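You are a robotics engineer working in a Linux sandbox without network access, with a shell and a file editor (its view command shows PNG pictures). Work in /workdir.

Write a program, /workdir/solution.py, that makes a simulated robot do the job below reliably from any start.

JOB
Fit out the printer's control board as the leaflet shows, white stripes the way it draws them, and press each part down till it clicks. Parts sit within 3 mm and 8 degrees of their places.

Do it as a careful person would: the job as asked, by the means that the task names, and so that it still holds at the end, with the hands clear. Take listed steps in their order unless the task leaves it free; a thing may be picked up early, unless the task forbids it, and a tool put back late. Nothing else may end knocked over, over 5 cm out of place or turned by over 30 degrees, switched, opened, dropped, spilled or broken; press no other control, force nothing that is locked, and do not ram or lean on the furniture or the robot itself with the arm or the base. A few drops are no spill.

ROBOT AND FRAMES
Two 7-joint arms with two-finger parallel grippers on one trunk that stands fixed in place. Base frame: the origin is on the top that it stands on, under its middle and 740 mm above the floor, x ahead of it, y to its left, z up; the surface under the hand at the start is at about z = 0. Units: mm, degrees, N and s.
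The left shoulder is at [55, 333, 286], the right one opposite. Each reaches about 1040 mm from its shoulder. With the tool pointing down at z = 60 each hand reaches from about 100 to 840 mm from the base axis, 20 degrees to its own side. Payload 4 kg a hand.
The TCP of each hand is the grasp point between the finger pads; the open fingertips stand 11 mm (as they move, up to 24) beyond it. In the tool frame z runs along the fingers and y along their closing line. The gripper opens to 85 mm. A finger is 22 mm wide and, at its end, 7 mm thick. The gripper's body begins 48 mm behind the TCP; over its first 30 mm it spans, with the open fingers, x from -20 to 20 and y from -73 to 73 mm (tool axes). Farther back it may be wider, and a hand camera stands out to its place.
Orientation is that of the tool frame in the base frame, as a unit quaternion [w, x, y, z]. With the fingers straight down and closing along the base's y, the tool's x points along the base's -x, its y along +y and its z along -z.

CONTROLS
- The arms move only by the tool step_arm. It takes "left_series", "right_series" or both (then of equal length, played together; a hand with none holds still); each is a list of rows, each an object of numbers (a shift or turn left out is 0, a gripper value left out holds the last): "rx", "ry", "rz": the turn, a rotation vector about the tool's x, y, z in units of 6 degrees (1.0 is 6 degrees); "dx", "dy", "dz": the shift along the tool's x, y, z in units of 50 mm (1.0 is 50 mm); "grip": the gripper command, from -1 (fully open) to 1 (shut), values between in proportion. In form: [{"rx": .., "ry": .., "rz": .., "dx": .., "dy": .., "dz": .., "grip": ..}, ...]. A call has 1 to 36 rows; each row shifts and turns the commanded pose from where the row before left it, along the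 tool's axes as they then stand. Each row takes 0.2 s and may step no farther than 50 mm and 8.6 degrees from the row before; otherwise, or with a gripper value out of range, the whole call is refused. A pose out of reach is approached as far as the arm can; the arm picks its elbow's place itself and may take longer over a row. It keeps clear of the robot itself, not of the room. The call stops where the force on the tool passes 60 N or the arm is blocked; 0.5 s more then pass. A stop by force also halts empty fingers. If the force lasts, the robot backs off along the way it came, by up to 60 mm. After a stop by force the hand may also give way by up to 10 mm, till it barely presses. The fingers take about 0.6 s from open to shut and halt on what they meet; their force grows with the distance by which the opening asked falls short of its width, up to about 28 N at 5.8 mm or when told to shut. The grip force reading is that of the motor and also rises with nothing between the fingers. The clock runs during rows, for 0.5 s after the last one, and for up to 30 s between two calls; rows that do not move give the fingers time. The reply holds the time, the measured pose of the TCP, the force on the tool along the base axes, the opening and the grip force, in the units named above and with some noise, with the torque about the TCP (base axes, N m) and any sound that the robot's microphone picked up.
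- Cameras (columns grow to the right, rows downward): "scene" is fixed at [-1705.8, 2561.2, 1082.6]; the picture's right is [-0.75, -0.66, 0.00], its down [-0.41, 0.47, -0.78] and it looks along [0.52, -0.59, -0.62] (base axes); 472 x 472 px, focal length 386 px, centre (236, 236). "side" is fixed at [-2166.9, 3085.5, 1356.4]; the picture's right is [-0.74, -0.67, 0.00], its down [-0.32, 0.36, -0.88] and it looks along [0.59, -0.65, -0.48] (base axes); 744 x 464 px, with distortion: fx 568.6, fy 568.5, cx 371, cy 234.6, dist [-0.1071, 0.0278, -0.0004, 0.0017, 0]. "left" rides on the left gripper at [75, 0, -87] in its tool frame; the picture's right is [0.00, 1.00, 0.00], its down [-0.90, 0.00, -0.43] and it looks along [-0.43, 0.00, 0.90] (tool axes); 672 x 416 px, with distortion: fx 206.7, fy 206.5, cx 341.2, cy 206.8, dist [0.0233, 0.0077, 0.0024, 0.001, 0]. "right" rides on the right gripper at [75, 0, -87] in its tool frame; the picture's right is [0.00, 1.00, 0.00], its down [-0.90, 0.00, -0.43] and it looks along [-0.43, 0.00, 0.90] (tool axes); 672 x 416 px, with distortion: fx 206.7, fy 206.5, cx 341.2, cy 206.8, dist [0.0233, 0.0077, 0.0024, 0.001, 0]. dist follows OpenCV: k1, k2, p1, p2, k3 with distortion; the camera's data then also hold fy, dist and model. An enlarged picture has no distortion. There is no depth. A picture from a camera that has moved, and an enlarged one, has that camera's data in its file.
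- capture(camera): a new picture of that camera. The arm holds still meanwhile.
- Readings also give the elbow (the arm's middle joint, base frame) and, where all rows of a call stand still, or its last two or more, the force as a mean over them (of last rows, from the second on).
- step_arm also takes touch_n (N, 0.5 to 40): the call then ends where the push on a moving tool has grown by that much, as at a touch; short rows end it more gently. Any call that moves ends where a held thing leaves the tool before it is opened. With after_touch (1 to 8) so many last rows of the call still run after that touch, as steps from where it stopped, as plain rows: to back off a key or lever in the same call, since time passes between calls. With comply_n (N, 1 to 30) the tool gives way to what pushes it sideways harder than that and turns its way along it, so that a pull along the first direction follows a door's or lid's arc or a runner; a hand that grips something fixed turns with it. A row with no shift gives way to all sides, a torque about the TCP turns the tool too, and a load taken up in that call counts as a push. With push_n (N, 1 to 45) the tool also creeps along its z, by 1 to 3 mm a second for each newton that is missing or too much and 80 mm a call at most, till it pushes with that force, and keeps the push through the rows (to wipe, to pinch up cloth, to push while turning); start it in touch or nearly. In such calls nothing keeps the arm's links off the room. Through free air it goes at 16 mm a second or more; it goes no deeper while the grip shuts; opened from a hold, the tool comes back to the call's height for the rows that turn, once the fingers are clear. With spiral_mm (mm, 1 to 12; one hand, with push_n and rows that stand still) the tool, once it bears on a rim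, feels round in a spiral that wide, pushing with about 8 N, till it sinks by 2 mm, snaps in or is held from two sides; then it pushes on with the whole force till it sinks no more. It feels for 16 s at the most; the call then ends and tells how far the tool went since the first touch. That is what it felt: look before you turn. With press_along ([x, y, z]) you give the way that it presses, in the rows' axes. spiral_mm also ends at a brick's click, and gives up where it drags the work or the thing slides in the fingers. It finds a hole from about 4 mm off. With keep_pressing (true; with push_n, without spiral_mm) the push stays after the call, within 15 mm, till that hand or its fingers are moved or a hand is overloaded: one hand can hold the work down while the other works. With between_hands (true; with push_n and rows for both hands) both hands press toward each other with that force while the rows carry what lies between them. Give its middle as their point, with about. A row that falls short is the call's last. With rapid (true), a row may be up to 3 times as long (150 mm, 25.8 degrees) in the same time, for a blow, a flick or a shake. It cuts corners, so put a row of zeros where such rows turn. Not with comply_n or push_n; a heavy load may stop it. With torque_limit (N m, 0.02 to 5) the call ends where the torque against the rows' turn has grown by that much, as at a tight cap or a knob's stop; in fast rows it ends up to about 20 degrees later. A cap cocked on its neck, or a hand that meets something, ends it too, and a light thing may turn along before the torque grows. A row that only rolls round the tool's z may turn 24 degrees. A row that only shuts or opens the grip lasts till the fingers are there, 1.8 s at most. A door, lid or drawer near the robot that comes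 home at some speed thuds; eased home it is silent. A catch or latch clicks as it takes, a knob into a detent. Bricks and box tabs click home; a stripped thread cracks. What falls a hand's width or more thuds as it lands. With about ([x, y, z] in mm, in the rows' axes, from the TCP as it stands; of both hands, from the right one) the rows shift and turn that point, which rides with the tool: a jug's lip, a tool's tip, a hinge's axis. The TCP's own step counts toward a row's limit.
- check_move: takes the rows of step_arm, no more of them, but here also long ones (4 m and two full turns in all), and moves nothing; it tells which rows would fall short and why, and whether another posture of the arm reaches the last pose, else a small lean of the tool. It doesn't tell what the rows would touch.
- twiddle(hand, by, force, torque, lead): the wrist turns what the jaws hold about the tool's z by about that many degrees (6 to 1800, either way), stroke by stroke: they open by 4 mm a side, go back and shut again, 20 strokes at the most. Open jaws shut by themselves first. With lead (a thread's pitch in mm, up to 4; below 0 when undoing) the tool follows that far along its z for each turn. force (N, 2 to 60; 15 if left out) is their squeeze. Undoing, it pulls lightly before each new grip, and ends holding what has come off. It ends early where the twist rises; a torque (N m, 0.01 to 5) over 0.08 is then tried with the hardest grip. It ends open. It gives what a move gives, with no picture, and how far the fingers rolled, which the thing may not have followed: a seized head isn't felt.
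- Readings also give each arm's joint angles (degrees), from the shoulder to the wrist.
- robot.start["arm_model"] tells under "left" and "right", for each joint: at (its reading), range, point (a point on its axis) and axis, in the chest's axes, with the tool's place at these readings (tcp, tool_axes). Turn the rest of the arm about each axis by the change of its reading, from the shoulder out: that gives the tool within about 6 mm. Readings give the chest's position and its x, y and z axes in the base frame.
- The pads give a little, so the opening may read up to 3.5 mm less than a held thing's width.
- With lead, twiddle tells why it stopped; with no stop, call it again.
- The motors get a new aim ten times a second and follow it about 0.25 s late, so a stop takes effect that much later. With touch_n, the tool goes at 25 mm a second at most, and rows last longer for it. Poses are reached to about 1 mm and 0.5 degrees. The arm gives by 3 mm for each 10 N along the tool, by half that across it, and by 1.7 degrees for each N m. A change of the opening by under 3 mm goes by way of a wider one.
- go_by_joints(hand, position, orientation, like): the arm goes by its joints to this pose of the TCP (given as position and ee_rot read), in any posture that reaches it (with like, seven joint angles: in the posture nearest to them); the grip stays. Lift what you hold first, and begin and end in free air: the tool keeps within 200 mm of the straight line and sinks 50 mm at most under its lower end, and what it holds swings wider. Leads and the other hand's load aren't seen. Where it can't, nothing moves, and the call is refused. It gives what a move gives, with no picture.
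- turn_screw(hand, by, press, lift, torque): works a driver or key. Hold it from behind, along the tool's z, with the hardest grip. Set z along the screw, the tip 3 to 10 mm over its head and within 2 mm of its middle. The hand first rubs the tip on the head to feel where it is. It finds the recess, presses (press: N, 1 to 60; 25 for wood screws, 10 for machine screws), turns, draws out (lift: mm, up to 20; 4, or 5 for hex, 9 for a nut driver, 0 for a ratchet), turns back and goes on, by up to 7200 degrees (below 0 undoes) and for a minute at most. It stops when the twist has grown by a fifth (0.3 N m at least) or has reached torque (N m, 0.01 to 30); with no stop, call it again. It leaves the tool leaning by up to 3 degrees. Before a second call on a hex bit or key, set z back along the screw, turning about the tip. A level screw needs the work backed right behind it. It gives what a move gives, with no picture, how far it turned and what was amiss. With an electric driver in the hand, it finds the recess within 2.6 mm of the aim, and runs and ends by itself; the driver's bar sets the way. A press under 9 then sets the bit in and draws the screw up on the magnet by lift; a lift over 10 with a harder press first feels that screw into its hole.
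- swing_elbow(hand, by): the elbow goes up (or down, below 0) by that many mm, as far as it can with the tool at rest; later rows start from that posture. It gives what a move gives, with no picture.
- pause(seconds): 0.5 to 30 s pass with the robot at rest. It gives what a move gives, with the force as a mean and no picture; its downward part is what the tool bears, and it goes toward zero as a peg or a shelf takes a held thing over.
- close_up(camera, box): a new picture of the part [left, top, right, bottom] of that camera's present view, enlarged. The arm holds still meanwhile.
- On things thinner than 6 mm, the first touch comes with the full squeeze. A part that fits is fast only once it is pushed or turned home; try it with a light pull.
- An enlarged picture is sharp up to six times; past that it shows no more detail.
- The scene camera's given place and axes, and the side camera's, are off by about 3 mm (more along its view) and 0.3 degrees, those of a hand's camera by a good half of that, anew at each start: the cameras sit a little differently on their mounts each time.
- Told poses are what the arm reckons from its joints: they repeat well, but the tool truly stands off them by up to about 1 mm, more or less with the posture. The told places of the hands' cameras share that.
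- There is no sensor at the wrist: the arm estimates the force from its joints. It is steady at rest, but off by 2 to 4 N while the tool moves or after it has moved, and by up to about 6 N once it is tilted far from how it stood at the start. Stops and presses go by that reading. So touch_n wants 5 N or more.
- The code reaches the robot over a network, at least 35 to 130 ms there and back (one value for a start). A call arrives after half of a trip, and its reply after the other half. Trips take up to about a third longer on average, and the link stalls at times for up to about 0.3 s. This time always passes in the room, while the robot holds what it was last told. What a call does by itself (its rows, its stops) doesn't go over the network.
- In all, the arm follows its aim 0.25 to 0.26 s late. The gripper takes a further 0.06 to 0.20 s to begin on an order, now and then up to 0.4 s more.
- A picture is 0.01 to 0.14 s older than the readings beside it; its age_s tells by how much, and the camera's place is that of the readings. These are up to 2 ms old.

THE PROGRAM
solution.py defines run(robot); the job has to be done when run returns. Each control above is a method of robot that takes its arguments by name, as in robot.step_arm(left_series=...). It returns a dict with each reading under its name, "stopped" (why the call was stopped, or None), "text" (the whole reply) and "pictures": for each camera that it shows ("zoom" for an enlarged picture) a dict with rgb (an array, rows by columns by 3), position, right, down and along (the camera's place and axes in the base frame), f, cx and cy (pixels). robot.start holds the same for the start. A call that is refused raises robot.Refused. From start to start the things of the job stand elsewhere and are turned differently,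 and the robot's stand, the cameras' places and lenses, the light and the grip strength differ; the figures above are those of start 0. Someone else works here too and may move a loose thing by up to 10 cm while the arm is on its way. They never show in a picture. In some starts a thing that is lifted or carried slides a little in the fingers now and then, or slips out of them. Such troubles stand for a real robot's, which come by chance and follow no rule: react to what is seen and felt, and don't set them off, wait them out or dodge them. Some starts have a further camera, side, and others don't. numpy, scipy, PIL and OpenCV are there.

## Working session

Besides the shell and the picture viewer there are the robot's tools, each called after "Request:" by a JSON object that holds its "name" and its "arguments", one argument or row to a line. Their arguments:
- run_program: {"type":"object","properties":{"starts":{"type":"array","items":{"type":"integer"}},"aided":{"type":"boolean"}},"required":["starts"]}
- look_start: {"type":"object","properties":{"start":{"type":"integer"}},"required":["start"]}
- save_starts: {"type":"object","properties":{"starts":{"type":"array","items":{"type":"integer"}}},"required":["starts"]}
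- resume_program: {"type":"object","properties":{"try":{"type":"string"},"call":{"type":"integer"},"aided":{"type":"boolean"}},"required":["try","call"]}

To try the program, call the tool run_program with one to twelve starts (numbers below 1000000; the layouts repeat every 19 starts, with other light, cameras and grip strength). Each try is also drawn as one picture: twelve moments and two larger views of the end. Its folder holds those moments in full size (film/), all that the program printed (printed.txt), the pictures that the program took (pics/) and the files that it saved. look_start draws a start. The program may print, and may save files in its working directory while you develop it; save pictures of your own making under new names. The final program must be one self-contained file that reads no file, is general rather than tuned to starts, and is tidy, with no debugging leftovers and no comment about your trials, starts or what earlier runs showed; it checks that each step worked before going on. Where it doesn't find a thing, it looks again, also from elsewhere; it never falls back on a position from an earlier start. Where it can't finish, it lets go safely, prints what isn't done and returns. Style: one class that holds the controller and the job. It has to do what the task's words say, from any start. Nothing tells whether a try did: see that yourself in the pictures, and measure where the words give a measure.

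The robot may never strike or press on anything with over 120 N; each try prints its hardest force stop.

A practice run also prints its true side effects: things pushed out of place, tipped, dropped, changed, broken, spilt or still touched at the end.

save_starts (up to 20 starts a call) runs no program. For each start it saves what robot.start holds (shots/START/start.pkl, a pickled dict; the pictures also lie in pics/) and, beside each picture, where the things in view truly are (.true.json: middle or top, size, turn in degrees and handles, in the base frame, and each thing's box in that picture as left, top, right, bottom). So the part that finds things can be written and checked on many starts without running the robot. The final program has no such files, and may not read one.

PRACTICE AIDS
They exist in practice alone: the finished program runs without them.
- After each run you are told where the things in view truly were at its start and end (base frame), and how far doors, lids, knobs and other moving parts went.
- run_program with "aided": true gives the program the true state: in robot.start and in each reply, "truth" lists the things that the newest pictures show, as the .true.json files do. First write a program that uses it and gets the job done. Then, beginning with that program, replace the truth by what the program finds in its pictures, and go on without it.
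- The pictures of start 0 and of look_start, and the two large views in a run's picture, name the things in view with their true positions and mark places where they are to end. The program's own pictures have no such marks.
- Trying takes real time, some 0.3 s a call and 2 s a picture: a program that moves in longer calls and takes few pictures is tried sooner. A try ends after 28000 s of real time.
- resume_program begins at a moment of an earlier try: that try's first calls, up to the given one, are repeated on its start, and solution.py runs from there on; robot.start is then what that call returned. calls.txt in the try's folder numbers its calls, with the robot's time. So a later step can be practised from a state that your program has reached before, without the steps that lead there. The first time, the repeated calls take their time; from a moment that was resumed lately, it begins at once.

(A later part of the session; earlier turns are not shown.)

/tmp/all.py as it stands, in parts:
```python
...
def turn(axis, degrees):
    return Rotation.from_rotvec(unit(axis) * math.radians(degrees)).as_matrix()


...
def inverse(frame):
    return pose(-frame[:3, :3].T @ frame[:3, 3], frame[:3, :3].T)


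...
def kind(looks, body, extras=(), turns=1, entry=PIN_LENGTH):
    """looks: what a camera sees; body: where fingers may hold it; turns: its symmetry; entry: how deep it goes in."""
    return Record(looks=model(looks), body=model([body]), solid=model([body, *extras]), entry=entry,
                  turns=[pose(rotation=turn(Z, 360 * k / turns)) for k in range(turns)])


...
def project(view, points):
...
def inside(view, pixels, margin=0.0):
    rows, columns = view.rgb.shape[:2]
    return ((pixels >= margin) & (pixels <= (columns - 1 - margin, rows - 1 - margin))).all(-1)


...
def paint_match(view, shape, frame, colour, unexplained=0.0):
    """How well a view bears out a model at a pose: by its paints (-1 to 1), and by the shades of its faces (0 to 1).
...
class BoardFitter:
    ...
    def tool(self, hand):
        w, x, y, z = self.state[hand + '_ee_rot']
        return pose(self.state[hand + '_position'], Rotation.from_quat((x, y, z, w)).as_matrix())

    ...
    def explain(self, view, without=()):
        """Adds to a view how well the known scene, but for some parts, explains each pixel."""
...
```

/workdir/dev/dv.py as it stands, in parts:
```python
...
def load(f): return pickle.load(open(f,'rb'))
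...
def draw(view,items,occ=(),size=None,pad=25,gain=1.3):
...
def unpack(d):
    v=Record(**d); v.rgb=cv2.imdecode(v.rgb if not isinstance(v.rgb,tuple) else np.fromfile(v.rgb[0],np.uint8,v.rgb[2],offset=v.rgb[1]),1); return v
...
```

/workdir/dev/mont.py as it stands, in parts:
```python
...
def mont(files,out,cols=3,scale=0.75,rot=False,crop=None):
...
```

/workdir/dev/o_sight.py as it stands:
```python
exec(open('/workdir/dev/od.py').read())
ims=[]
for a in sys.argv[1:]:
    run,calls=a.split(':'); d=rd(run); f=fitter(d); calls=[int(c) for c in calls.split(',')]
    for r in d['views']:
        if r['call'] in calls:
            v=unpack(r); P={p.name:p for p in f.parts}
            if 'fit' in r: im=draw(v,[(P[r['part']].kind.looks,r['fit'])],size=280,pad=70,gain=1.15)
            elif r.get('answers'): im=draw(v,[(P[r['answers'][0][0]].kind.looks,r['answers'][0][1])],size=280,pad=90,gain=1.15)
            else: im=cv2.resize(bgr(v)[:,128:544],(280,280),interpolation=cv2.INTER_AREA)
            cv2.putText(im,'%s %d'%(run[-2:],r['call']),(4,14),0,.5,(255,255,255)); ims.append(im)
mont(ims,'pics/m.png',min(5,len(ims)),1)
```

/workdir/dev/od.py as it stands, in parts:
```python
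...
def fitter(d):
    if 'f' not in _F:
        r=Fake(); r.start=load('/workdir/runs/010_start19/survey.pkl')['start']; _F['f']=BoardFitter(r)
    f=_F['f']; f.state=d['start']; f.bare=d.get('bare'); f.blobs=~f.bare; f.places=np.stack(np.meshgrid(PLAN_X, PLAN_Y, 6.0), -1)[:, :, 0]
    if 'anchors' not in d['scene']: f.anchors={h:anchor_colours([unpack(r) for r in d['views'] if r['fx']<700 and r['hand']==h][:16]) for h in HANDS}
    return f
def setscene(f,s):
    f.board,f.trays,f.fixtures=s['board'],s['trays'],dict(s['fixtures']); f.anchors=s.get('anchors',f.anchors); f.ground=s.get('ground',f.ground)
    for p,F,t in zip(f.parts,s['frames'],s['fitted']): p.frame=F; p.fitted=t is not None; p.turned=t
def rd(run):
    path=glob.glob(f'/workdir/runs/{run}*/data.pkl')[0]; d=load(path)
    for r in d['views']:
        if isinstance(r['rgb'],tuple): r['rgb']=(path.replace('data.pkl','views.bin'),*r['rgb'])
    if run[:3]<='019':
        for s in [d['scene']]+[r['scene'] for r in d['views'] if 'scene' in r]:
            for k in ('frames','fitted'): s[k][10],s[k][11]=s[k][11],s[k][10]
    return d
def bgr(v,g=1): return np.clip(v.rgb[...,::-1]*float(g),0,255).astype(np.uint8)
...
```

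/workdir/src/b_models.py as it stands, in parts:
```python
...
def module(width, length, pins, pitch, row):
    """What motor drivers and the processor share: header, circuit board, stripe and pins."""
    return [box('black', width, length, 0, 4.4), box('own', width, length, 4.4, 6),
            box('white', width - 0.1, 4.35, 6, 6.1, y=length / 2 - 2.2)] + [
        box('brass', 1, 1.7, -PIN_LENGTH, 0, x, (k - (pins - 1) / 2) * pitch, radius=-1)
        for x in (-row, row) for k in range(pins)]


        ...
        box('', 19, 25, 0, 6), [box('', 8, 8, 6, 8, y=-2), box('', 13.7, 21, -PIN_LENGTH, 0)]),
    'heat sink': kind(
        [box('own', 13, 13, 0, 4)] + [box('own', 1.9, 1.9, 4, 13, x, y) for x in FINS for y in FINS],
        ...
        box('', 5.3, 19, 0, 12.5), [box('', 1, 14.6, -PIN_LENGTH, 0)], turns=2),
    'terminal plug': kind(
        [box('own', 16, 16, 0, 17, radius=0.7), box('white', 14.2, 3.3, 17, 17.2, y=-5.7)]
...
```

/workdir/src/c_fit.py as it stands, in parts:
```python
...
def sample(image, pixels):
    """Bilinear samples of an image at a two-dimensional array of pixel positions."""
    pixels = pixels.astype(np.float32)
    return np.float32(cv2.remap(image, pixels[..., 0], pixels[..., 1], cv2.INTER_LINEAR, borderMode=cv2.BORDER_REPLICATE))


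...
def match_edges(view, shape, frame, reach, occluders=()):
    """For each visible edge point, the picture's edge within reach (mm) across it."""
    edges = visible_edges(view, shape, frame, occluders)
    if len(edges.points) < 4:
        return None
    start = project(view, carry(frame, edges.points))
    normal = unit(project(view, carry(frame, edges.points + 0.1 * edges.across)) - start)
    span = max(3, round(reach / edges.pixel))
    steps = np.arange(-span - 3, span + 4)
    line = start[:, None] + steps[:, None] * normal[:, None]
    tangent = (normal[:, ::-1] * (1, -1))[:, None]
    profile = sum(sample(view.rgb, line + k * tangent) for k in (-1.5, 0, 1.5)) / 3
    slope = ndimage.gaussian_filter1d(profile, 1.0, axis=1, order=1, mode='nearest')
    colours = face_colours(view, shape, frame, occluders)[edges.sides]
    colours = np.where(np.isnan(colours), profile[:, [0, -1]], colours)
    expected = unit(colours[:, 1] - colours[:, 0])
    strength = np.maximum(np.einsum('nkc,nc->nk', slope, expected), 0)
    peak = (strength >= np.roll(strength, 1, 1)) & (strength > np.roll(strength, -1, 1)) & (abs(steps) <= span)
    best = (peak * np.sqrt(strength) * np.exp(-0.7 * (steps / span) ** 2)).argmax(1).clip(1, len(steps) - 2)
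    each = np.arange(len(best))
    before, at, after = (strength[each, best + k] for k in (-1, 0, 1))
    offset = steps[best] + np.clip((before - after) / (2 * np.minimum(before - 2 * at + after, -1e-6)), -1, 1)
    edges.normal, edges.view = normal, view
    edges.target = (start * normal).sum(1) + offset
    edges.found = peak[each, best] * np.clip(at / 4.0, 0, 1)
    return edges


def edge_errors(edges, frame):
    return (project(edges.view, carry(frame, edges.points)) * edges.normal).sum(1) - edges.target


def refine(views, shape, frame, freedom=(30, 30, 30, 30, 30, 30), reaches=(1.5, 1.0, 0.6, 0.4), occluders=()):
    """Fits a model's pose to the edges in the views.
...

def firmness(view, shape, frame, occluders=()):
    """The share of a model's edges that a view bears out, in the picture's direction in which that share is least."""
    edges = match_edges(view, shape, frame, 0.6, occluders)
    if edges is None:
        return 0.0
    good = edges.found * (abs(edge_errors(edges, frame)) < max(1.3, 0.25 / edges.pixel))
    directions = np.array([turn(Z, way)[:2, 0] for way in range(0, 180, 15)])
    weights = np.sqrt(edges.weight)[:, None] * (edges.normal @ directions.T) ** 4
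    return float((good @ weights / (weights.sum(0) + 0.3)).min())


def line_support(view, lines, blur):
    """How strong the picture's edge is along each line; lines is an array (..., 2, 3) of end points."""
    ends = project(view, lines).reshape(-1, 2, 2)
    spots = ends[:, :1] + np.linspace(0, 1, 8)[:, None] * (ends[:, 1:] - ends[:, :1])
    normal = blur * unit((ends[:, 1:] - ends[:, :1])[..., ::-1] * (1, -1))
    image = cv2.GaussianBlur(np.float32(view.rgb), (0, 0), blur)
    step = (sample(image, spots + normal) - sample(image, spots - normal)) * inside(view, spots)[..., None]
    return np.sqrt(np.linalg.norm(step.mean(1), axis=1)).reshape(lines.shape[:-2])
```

```bash
cd /workdir && cat > /tmp/b.py <<'E'
exec(open('/workdir/dev/od.py').read())
ims=[]
for run,lo in (('021_start81',690),('021_start82',540),('021_start84',570),('021_start85',650),('021_start91',750),('021_start93',1150),('020_start67',0),('020_start71',0),('020_start78',590)):
    d=rd(run); f=fitter(d)
    V=[r for r in d['views'] if 'board' in r and r['call']>=lo]
    r=V[0] if lo else V[-4]
    ims.append(cv2.resize(bgr(unpack(r),1.2),(538,333),interpolation=cv2.INTER_AREA))
mont(ims,'pics/m.png',3,1)
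E
python3 /tmp/b.py
```

```text
Traceback (most recent call last):
  File "/tmp/b.py", line 6, in <module>
    r=V[0] if lo else V[-4]
      ~^^^
IndexError: list index out of range
```

View /workdir/pics/m.png

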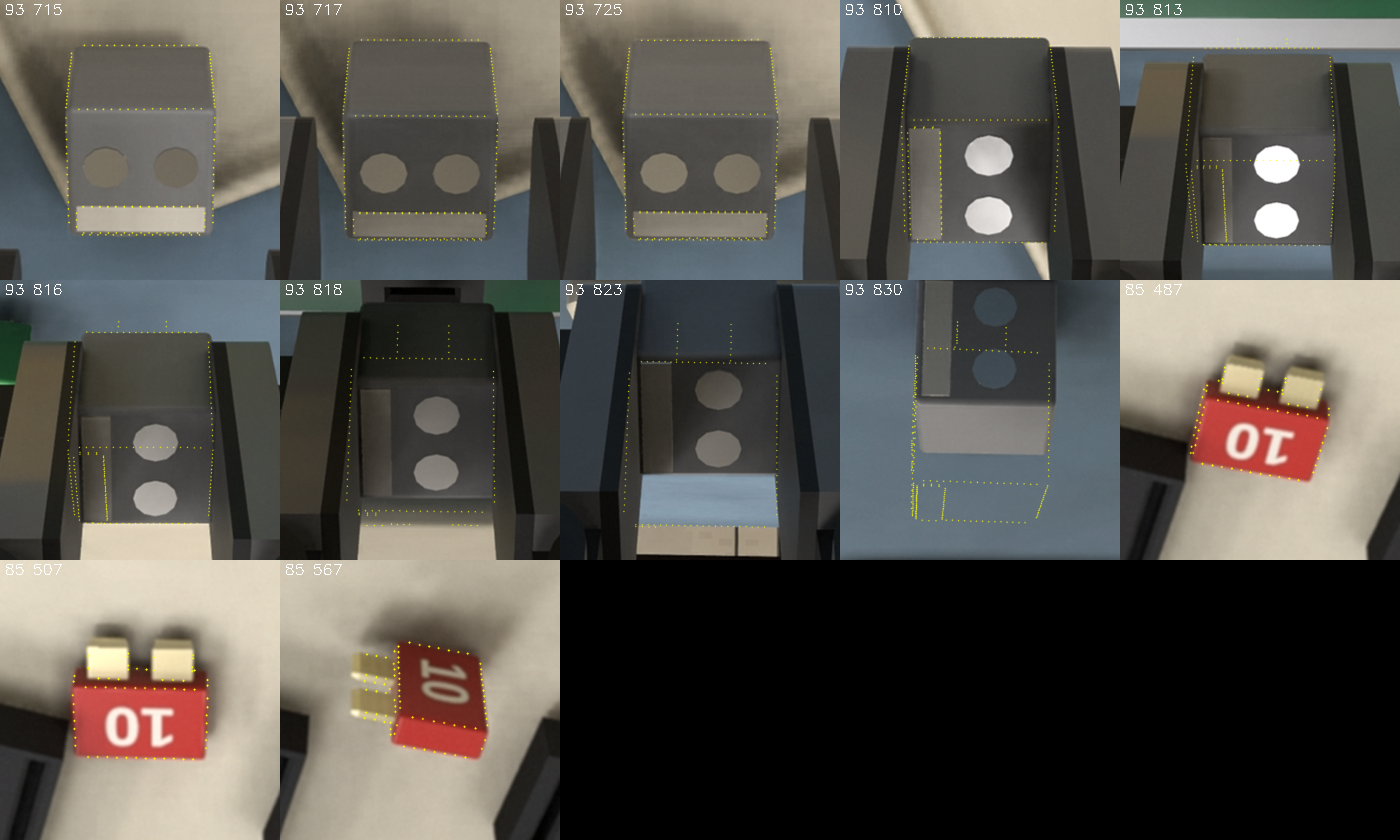

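```bash
cd /workdir && cat > /tmp/b.py <<'E'
exec(open('/workdir/dev/od.py').read())
ims=[]
for run,lo,hi in (('021_start93',873,940),('021_start91',680,727),('021_start88',773,816),('020_start80',781,826)):
    d=rd(run); f=fitter(d); B=d['scene']['board']; V=[]
    for r in d['views']:
        if lo<=r['call']<=hi and r['fx']<700:
            v=unpack(r); p=project(v,B[:3,3]+20*Z)
            if inside(v,p,40): V.append((np.linalg.norm(p-(336,208)),v))
    V.sort(key=lambda t:t[0])
    for _,v in V[:2]:
        c=project(v,B[:3,3]+20*Z); ims.append(cv2.resize(cv2.getRectSubPix(bgr(v,1.2),(300,260),tuple(c)),(400,347)))
for run,c in (('021_start93',872),('021_start93',870),('021_start88',233),('021_start88',237)):
    d=rd(run); r=min(d['views'],key=lambda r:abs(r['call']-c)); ims.append(cv2.resize(bgr(unpack(r),1.2)[:,96:576],(400,347),interpolation=cv2.INTER_AREA))
mont(ims,'pics/m.png',4,1)
E
python3 /tmp/b.py && echo ok
```

```text
ok
```

View /workdir/pics/m.png

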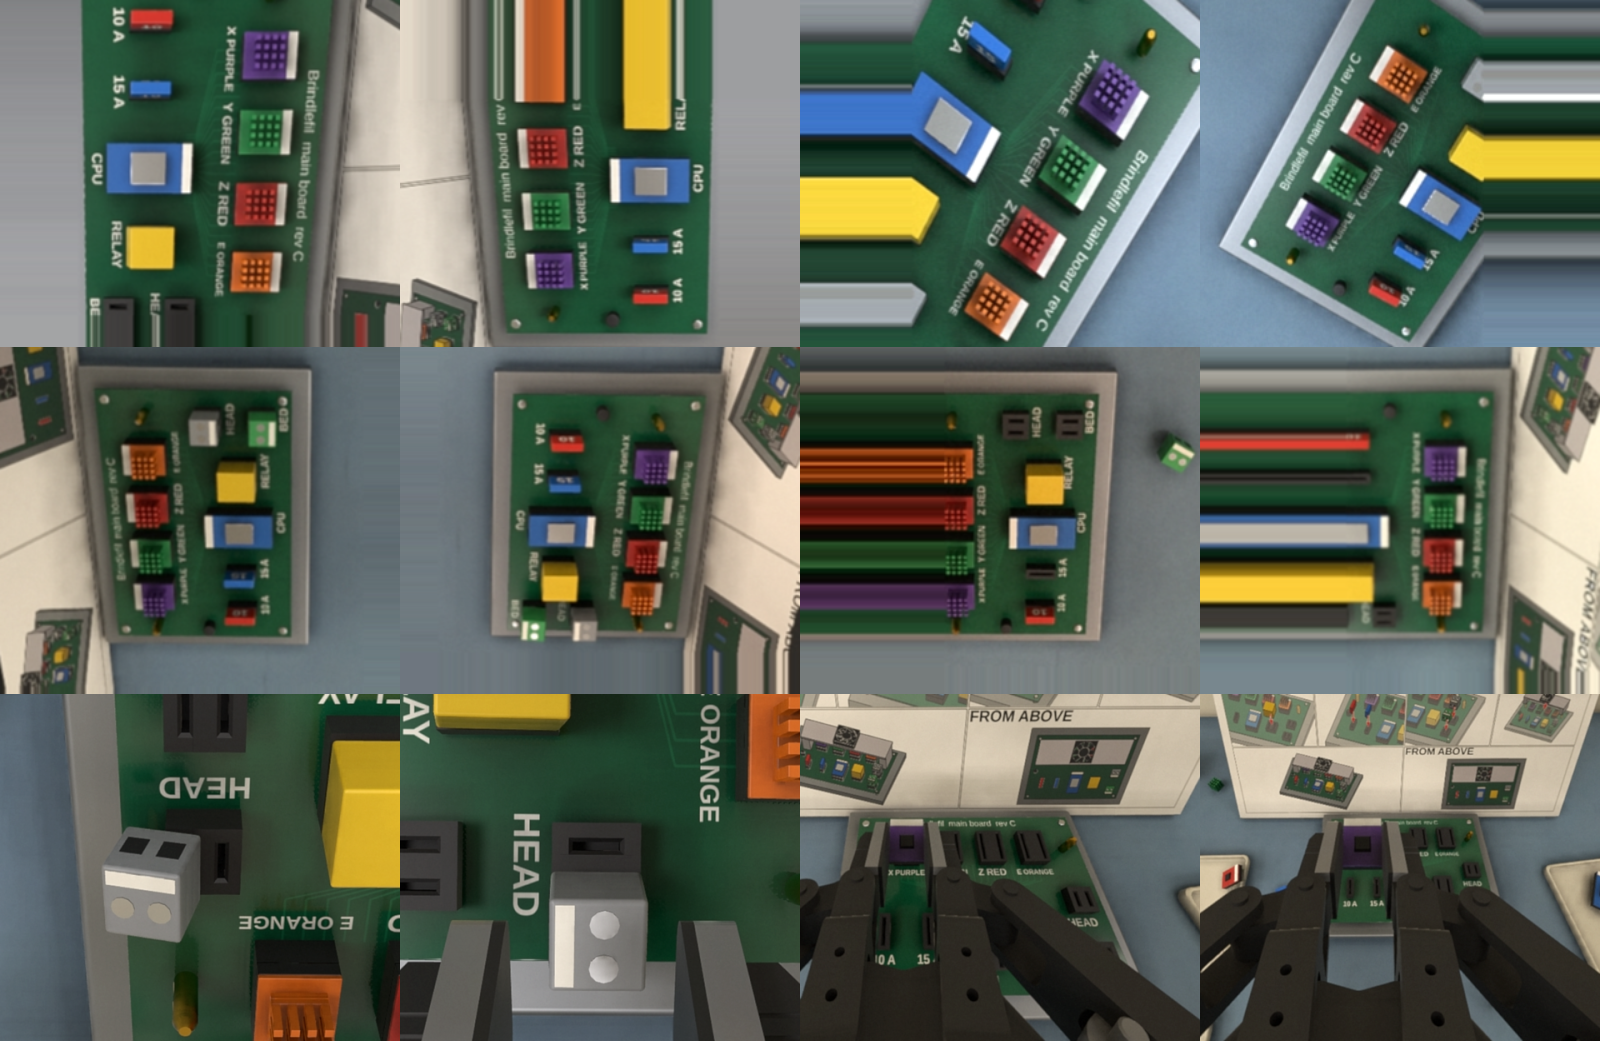

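```bash
cd /workdir && grep -H " hold False" runs/02[01]*/log.txt | sed -E 's/runs.(...)_start([0-9]+).log.txt:([0-9]+)\|[0-9]+\|[0-9]+ hold False/\1_start\2:\3/; s/  +/ /g; s/\[ /[/g; s/ \]/]/g; s/ motor driver/D/; s/ terminal plug/P/;s/ heat sink/S/' | grep -v "start\(60\|64\|68\|75\|80\):.*greenP" > /tmp/jumps.txt; wc -l < /tmp/jumps.txt; cat /tmp/jumps.txt | cut -c1-100; python3 dev/o_sight.py $(cut -d' ' -f1 /tmp/jumps.txt | grep -v "start93:81\|start78:60" | head -25)
```

```text
39
020_start60:234 [-0.3 -0.1 -2.7] [0.2 27.8 -0.2] f0.79 nostripe redD
020_start60:560 [0. 0. 0.] [0. 0. 0.] f0.34 nostripe red fuse
020_start64:130 [-0.2 0.4 -2.1] [-0.7 20.4 0.7] f0.95 nostripe greenD
020_start64:150 [1.2 -0.2 1.3] [-0.5 -15.5 0.7] f0.59 nostripe greenD
020_start64:182 [-2.1 0.1 1.] [-0.1 14.6 0.2] f0.93 nostripe greenD
020_start64:267 [1.8 -0.1 1.3] [-0.1 -16.4 0.1] f0.58 nostripe orangeD
020_start64:599 [0.1 0.1 0.] [23.6 0.1 -86.9] f0.51 greyP
020_start67:548 [0.2 0.2 0.1] [-23.4 0.1 -86.9] f0.73 greyP
020_start67:550 [-0. -0.1 0.] [23.4 -0.1 86.9] f0.44 greyP
020_start71:120 [-2.2 0.2 0.9] [-0.1 13.2 0.] f0.89 nostripe purpleD
020_start71:141 [-0. 0. 0.1] [90.4 0. -155.7] f0.58 purpleD
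020_start78:571 [0.1 0.2 0.1] [-0. 0. -90.] f0.88 greenP
020_start78:598 [0.7 0.1 1.] [0.3 16.8 0.5] f0.70 nostripe greenP
020_start78:601 [-2.4 0. 0.4] [0. -20.4 -0.3] f0.88 nostripe greenP
020_start78:604 [3.9 -0.1 -2.9] [8.3 7.3 89.8] f0.52 greenP
020_start78:606 [-5.6 0.2 -4.5] [-0. 0.2 0.1] f0.37 nostripe greenP
020_start78:608 [0. 0. 0.] [0. 0. 0.] f0.29 nostripe greenP
021_start81:590 [-0.5 -0.1 2.4] [0. -12.5 -0.2] f0.86 blue fuse
021_start85:154 [-1.8 -0.1 0.1] [0.2 17.2 -0.3] f0.93 nostripe redD
021_start85:173 [0. 0. 0.] [0. 0. 0.] f0.24 nostripe redD
021_start85:197 [0. 0. 0.] [0. 0. 0.] f0.30 nostripe redD
021_start85:219 [2.6 -0. 2.1] [-0.6 10.7 0.8] f0.63 nostripe redD
021_start85:435 [0.9 0.1 0.3] [-0. 10.2 0.1] f0.82 yellow relay
021_start85:442 [-0.8 -0. -0.5] [0. -9.9 0.] f0.68 yellow relay
021_start85:577 [0. 0. 0.] [0. 0. 0.] f0.29 blue fuse
021_start88:188 [3. 0.1 3.4] [0.3 23.6 -0.1] f0.65 nostripe purpleD
021_start88:191 [-2.6 -0. -3.7] [0. -23.5 -0.1] f0.81 nostripe purpleD
021_start91:406 [0.7 0.1 0.9] [-0.1 8. 0.2] f0.99 red fuse
021_start91:413 [0. -0. 0.1] [-0. -0. 0.] f0.15 red fuse
021_start92:421 [-0.2 -0.1 -2.5] [0.1 -18.6 -0.1] f0.99 red fuse
021_start93:210 [1.7 -0.1 3.5] [0.1 15.3 -0.3] f0.72 greenD
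021_start93:522 [-0. 0. 0.1] [-0. -0. 0.] f0.07 red fuse
021_start93:565 [0.8 -0. 0.9] [0.1 8.3 -0.1] f0.99 red fuse
021_start93:813 [3.6 -0.6 -1.9] [-0.4 16.4 -0.5] f0.64 greyP
021_start93:818 [-1.2 0. -4.6] [-0.3 25.3 0.2] f0.59 greyP
021_start93:850 [3.5 0.3 -0.3] [0.2 8.7 0.] f0.96 greyP
021_start93:854 [0.5 -0.7 1.9] [-0.5 13.7 -0.3] f0.58 greyP
021_start93:1155 [1.5 -0.3 -4.1] [-0. 0.9 0.2] f0.79 greenP
021_start93:1160 [-2. 0.1 3.7] [0.2 1.1 0.1] f0.86 greenP
```

View /workdir/pics/m.png

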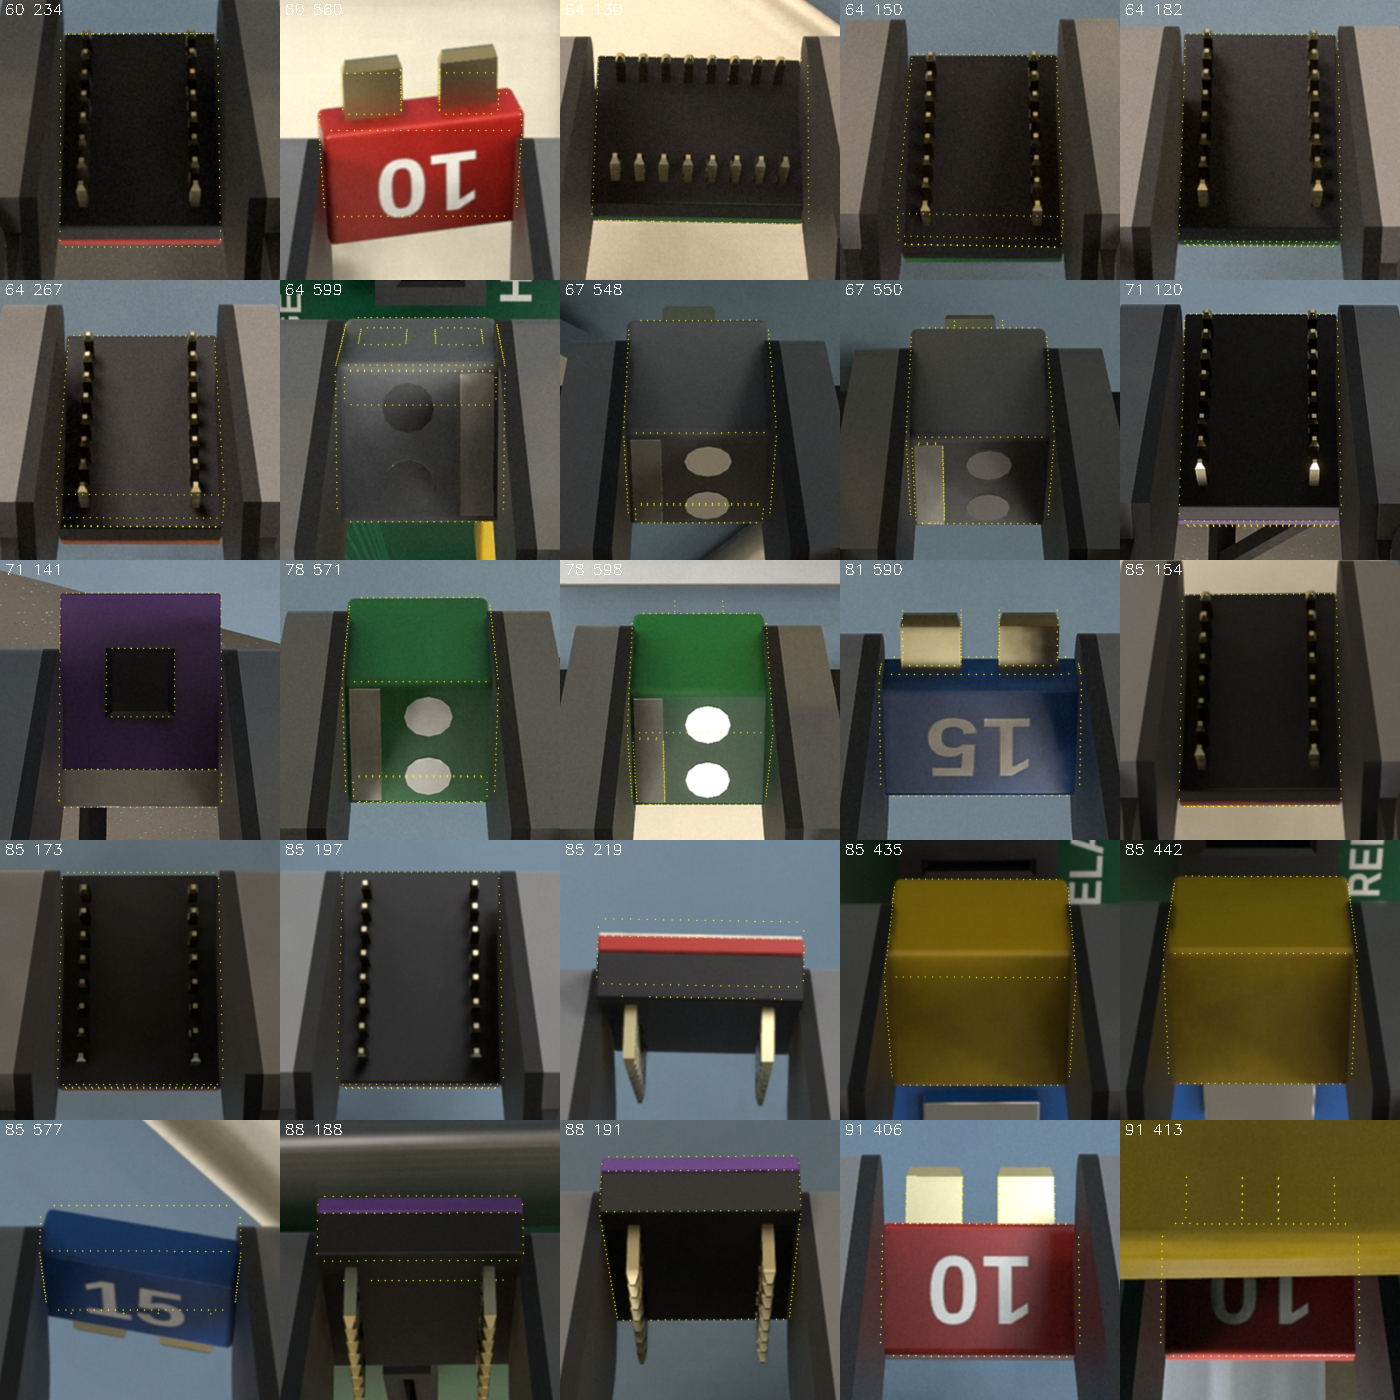

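```bash
cd /workdir && sed -n 1,94p src/c_fit.py; grep -n "def finger_model" -B22 -A28 src/d_arm.py
```

```text
# ------------------------------------------------------------------ pictures
# A view holds a picture, its camera's pose (x right, y down, z along) and its lens.

def project(view, points):
    local = (np.asarray(points, float) - view.pose[:3, 3]) @ view.pose[:3, :3]
    depth = np.maximum(local[..., 2], 1.0)
    x, y = local[..., 0] / depth, local[..., 1] / depth
    if view.dist is not None:
        k1, k2, p1, p2, k3 = view.dist
        r2 = np.minimum(x * x + y * y, 6.0)
        radial = 1 + r2 * (k1 + r2 * (k2 + r2 * k3))
        x, y = (x * radial + 2 * p1 * x * y + p2 * (r2 + 2 * x * x),
                y * radial + p1 * (r2 + 2 * y * y) + 2 * p2 * x * y)
    return np.stack([view.cx + view.fx * x, view.cy + view.fy * y], -1)


def rays_through(view, pixels):
    pixels = np.asarray(pixels, float)
    local = np.stack([(pixels[..., 0] - view.cx) / view.fx, (pixels[..., 1] - view.cy) / view.fy,
                      np.ones(pixels.shape[:-1])], -1)
    return unit(local @ view.pose[:3, :3].T)


def pixel_size(view, point):
    return np.linalg.norm(point - view.pose[:3, 3]) / view.fx


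def inside(view, pixels, margin=0.0):
    rows, columns = view.rgb.shape[:2]
    return ((pixels >= margin) & (pixels <= (columns - 1 - margin, rows - 1 - margin))).all(-1)


def sample(image, pixels):
    """Bilinear samples of an image at a two-dimensional array of pixel positions."""
    pixels = pixels.astype(np.float32)
    return np.float32(cv2.remap(image, pixels[..., 0], pixels[..., 1], cv2.INTER_LINEAR, borderMode=cv2.BORDER_REPLICATE))


def hidden(view, points, occluders):
    """Which points lie behind one of the (model, pose) pairs."""
    result = np.zeros(len(points), bool)
    for shape, frame in occluders:
        back = inverse(frame)
        eye = carry(back, view.pose[:3, 3])
        result |= cast(shape, eye, carry(back, points) - eye)[0] < 1
    return result


def visible_edges(view, shape, frame, occluders=()):
    """Points on the edges of a model that a view shows, with the face on either side of each."""
    eye = carry(inverse(frame), view.pose[:3, 3])
    pixel = pixel_size(view, carry(frame, shape.middle))
    owner, axis, corner = np.nonzero((shape.radii >= 0)[:, None, None] & ~CORNERS.T)
    radius, along = shape.radii[owner, None], np.eye(3)[axis]
    outward = np.where(CORNERS[corner], 1.0, -1.0) * (1 - along)
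    middles = (shape.low + shape.high)[owner] / 2 + outward * ((shape.high - shape.low)[owner] / 2 - radius)
    lengths = (shape.high - shape.low)[owner, axis] - 2 * radius[:, 0] - 5 * pixel
    facing = ((eye - middles) * outward > 0).sum(1)
    tangent = np.cross(along, eye - middles)
    middles += radius * unit(np.where(facing[:, None] == 1, tangent * np.sign((tangent * outward).sum(1))[:, None], outward))
    counts = np.clip(lengths / (6 * pixel), 1, 24).astype(int) * ((facing > 0) & (lengths > 0))
    edge = np.repeat(np.arange(len(counts)), counts)
    steps = ((np.arange(len(edge)) - (np.cumsum(counts) - counts)[edge] + 0.5) / counts[edge] - 0.5) * lengths[edge]
    points, along, owner = middles[edge] + steps[:, None] * along[edge], along[edge], owner[edge]
    rays = points - eye
    reach = np.linalg.norm(rays, axis=1)
    across = np.cross(along, unit(rays))
    keep = (np.linalg.norm(across, axis=1) > 0.25) & inside(view, project(view, carry(frame, points)), 4)
    across = unit(across)
    slack = shape.radii[owner]
    distance, which, _ = cast(shape, eye, unit(rays))
    keep &= (distance > reach - 0.3) | (which == owner)
    sides = []
    for sign in (-1, 1):
        beside = points + sign * across * (0.7 * pixel + 0.6 * slack)[:, None]
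        distance, which, face = cast(shape, eye, unit(beside - eye))
        sides.append(np.where(np.isfinite(distance), 6 * which + face, -1))
        keep &= ~hidden(view, carry(frame, points + sign * across * 5 * pixel), occluders)
    paints = np.array(shape.paints + ('',))
    alike = paints[sides[0] // 6] == paints[sides[1] // 6]
    keep &= ~(alike & (sides[0] % 6 == sides[1] % 6))
    return Record(points=points[keep], across=across[keep], sides=np.array(sides).T[keep],
                  weight=np.where(alike, 0.3, 1.0)[keep], pixel=pixel)


def face_colours(view, shape, frame, occluders=()):
    """The median colour that the view has on each face of a model and those like it; NaN where none is seen."""
    outline = project(view, carry(frame, shape.corners))
    rows, columns = view.rgb.shape[:2]
    low = np.clip(outline.min(0), 0, (columns - 2, rows - 2))
    high = np.clip(outline.max(0), low + 1, (columns - 1, rows - 1))
    grid = np.stack(np.meshgrid(*np.linspace(low, high, 44).T), -1)
    rays = rays_through(view, grid).reshape(-1, 3)
9-def fingertip(gap):
10-    """How far the fingertips stand beyond the TCP at an opening."""
11-    return 24.3 - 57.15 + math.sqrt(57.15 ** 2 - (gap / 2 - 5.5) ** 2)
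12-
13-
14-def fingertip_corners(gap):
15-    return np.array([(x * PAD_WIDTH / 2, y * (gap / 2 + 7), fingertip(gap)) for x in (-1, 1) for y in (-1, 1)])
16-
17-
18-def hand_model(gap, play=0.0):
19-    """The gripper with its camera and wrist, in the tool frame, as it opens from gap by play."""
20-    tip, half, more = fingertip(gap), gap / 2 + play / 4, play / 2
21-    boxes = [box('hand', 40, 88, -100, -48), box('hand', 76, 76, -150, -100), box('hand', 26, 32, -122, -84, x=-44),
22-             box('hand', 36, 28, -118, -83, x=80), box('hand', 30, 90, -165, -130, x=53), box('hand', 92, 92, -355, -150)]
23-    for side in (-1, 1):
24-        boxes += [box('pad', PAD_WIDTH, 7 + more, tip - PAD_LENGTH, tip, y=side * (half + 3.5)),
25-                  box('pad', 16, 6.5 + more, tip - PAD_LENGTH, tip - 6, y=side * (half + 10.25)),
26-                  box('finger', 30, 32 + more, tip - 56, tip - PAD_LENGTH, y=side * (half + 16)),
27-                  box('finger', 40, 56, tip - 102, tip - 56, y=side * (41 + gap / 12))]
28-    return model(boxes)
29-
30-
31:def finger_model(gap):
32-    """What the hand's own camera sees of it."""
33-    return model([one for one in hand_model(gap).boxes if one[0] != 'hand'])
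34-
35-
36-def joint_frames(points, axes, angles):
37-    """For rows of joint angles, the motion of each link from where it is with all joints at zero."""
38-    angles = np.atleast_2d(angles)
39-    frames, frame = [], np.eye(4)
40-    for point, axis, column in zip(points, axes, angles.T):
41-        step = np.tile(np.eye(4), (len(angles), 1, 1))
42-        step[:, :3, :3] = Rotation.from_rotvec(np.outer(column, axis), degrees=True).as_matrix()
43-        step[:, :3, 3] = point - step[:, :3, :3] @ point
44-        frame = frame @ step
45-        frames.append(frame)
46-    return frames
47-
48-
49-def read_arm(start, hand):
50-    """An arm's joints and tool in the base frame, with all joints at zero."""
51-    told = start['arm_model'][hand]
52-    chest = pose(start['chest position'], Rotation.from_matrix(np.transpose(start['chest axes'])).as_matrix())
53-    points, axes = carry(chest, told['point']), unit(told['axis']) @ chest[:3, :3].T
54-    frames = [frame[0] for frame in joint_frames(points, axes, -np.array(told['at']))]
55-    tool = chest @ pose(told['tcp'], Rotation.from_matrix(np.transpose(told['tool_axes'])).as_matrix())
56-    arm = Record(points=np.array([carry(frame, point) for frame, point in zip(frames, points)]),
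57-                 axes=np.array([frame[:3, :3] @ axis for frame, axis in zip(frames, axes)]),
58-                 tool=frames[-1] @ tool, limits=np.array(told['range'], float))
59-    arm.shoulder = np.append(arm.points[0, :2], arm.points[1, 2])
```

```bash
cd /workdir && python3 - <<'E'
p='src/c_fit.py'; s=open(p).read()
old="    profile = sum(sample(view.rgb, line + k * tangent) for k in (-1.5, 0, 1.5)) / 3\n"
new="    profile = sum(sample(view.rgb, line + k * tangent) for k in (-2.4, -0.8, 0.8, 2.4)) / 4\n"
assert old in s; s=s.replace(old,new)
old='''    edges.found = peak[each, best] * np.clip(at / 4.0, 0, 1)
'''
new='''    faint = np.clip(1.2 + colours.mean((1, 2)) / 30, 0, 4)
    edges.found = peak[each, best] * np.clip(at / faint, 0, 1)
    edges.plain = np.where(edges.sides.min(1) < 0, 1, np.linalg.norm(colours[:, 1] - colours[:, 0], axis=1) / (12 * faint)).clip(0.1, 1)
'''
assert old in s; s=s.replace(old,new)
a=s.index("def firmness"); b=s.index("def line_support")
s=s[:a]+'''def firmness(view, shape, frame, occluders=(), ways=range(0, 180, 15), unseen=0.0):
    """The share of a model's edges that a view bears out, in that way (degrees in the picture) in which it is least.

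    Edges between faces that look alike count for little. unseen is what it comes to where no edge shows.
    """
    edges = match_edges(view, shape, frame, 0.6, occluders)
    if edges is None:
        return unseen
    good = edges.found * (abs(edge_errors(edges, frame)) < max(1.3, 0.25 / edges.pixel))
    directions = np.array([turn(Z, way)[:2, 0] for way in ways])
    weights = (edges.plain * np.sqrt(edges.weight))[:, None] * (edges.normal @ directions.T) ** 4
    return float(((good @ weights + 0.3 * unseen) / (weights.sum(0) + 0.3)).min())


'''+s[b:]
open(p,'w').write(s)
E
cat > dev/o_hold.py <<'E'
exec(open('/workdir/dev/od.py').read())
def episodes(runs):
    for run in runs:
        run=run.split('/')[-1]; d=rd(run); f=fitter(d); P={p.name:p for p in f.parts}; ref=None
        for r in d['views']:
            if r.get('held') is not None and 'part' in r and 'fit' in r:
                if ref is None: ref=r['held']; n=0
                setscene(f,r['scene']); n+=1
                yield run,r,f,P[r['part']],ref,n
            elif 'part' in r or 'answers' in r: ref=None
def local_of(f,r,part):
    v=f.explain(unpack(r),[part]); return v,Record(**{**vars(v),'pose':inverse(v.tool)@v.pose}),[(sh,inverse(v.tool)@F) for sh,F in v.occluders]
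E
cat > /tmp/c.py <<'E'
exec(open('/workdir/dev/o_hold.py').read())
out=[]
for run,r,f,part,ref,n in episodes(sorted(glob.glob('/workdir/runs/'+sys.argv[1]+'*'))):
    v,loc,occ=local_of(f,r,part); k=part.kind
    F=refine([loc],k.looks,ref,(0.3,0.3,0.3,0.5,0.5,0.5),(0.8,0.6,0.4),occ)[0]
    out.append((run,r['call'],part.kind_name,n,firmness(loc,k.looks,F,occ,(90,),1.0),firmness(loc,k.looks,F,occ),paint_match(v,k.looks,v.tool@F,part.colour)[1],F))
pickle.dump(out,open('/tmp/h%s.pkl'%sys.argv[1],'wb'))
E
(python3 /tmp/c.py 020 & python3 /tmp/c.py 021; wait); python3 - <<'E'
import pickle,numpy as np
O=pickle.load(open('/tmp/h020.pkl','rb'))+pickle.load(open('/tmp/h021.pkl','rb'))
for k in sorted({o[2] for o in O}):
    A=np.array([o[4:7] for o in O if o[2]==k]); print(k,len(A),'firmV',np.percentile(A[:,0],[2,10,25,50]).round(2),'firm',np.percentile(A[:,1],[2,10,25,50]).round(2),'R2',np.percentile(A[:,2],[2,10,25,50]).round(2))
print([(o[0][-2:],o[1],o[2][:4],o[3],round(o[4],2)) for o in O if o[4]<.55])
E
```

```text
fan bridge 33 firmV [0.72 0.79 0.93 0.97] firm [0.68 0.75 0.79 0.83] R2 [0.79 0.84 0.89 0.91]
fuse 169 firmV [0.25 0.66 0.79 0.92] firm [0.16 0.65 0.78 0.89] R2 [0.17 0.33 0.44 0.68]
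heat sink 194 firmV [0.73 0.89 0.95 0.98] firm [0.67 0.77 0.83 0.85] R2 [0.22 0.28 0.34 0.4 ]
motor driver 270 firmV [0.51 0.85 0.92 0.96] firm [0.12 0.64 0.87 0.93] R2 [0.06 0.4  0.78 0.83]
processor module 50 firmV [0.26 0.82 0.87 0.93] firm [0.26 0.8  0.86 0.92] R2 [0.35 0.45 0.59 0.66]
relay 54 firmV [0.6  0.75 0.82 0.92] firm [0.   0.64 0.78 0.86] R2 [0.01 0.05 0.16 0.42]
terminal plug 279 firmV [0.53 0.73 0.81 0.85] firm [0.4  0.69 0.79 0.85] R2 [0.25 0.51 0.57 0.65]
[('60', 392, 'heat', 3, 0.52), ('60', 515, 'proc', 2, 0.26), ('60', 517, 'proc', 3, 0.23), ('60', 560, 'fuse', 1, 0.36), ('64', 182, 'moto', 1, 0.43), ('64', 292, 'moto', 1, 0.5), ('67', 148, 'moto', 1, 0.54), ('68', 510, 'term', 2, 0.5), ('75', 441, 'fuse', 1, 0.2), ('75', 443, 'fuse', 2, 0.26), ('80', 158, 'moto', 3, 0.45), ('80', 927, 'term', 2, 0.54), ('85', 577, 'fuse', 1, 0.14), ('88', 741, 'term', 1, 0.52), ('88', 744, 'term', 2, 0.44), ('88', 746, 'term', 3, 0.43), ('91', 406, 'fuse', 1, 0.4), ('91', 461, 'fuse', 1, 0.05), ('91', 465, 'fuse', 2, 0.25), ('91', 655, 'term', 2, 0.44), ('92', 421, 'fuse', 1, 0.51), ('92', 423, 'fuse', 2, 0.47), ('93', 236, 'moto', 1, 0.44), ('93', 240, 'moto', 2, 0.34), ('93', 242, 'moto', 3, 0.32), ('93', 514, 'fuse', 1, 0.54), ('93', 565, 'fuse', 1, 0.44), ('93', 859, 'term', 4, 0.53), ('93', 1158, 'term', 3, 0.47)]
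```

```bash
cd /workdir && cat > /tmp/d.py <<'E'
exec(open('/workdir/dev/od.py').read())
O=pickle.load(open('/tmp/h020.pkl','rb'))+pickle.load(open('/tmp/h021.pkl','rb')); ims=[]; last=None
for o in O:
    if o[4]<.55 and (o[0][-2:],o[1]) not in [('60',517),('60',560),('75',443),('85',577),('88',744),('88',746),('91',465),('92',423),('93',242)]:
        if last!=o[0]: d=rd(o[0]); f=fitter(d); last=o[0]; P={p.name:p for p in f.parts}
        r=next(r for r in d['views'] if r['call']==o[1]); v=unpack(r)
        im=draw(v,[(P[r['part']].kind.looks,v.tool@o[7])],size=280,pad=50,gain=1.5); cv2.putText(im,'%s %d n%d'%(o[0][-2:],o[1],o[3]),(4,14),0,.5,(255,255,255)); ims.append(im)
mont(ims,'pics/m.png',5,1)
E
python3 /tmp/d.py && echo ok
```

```text
ok
```

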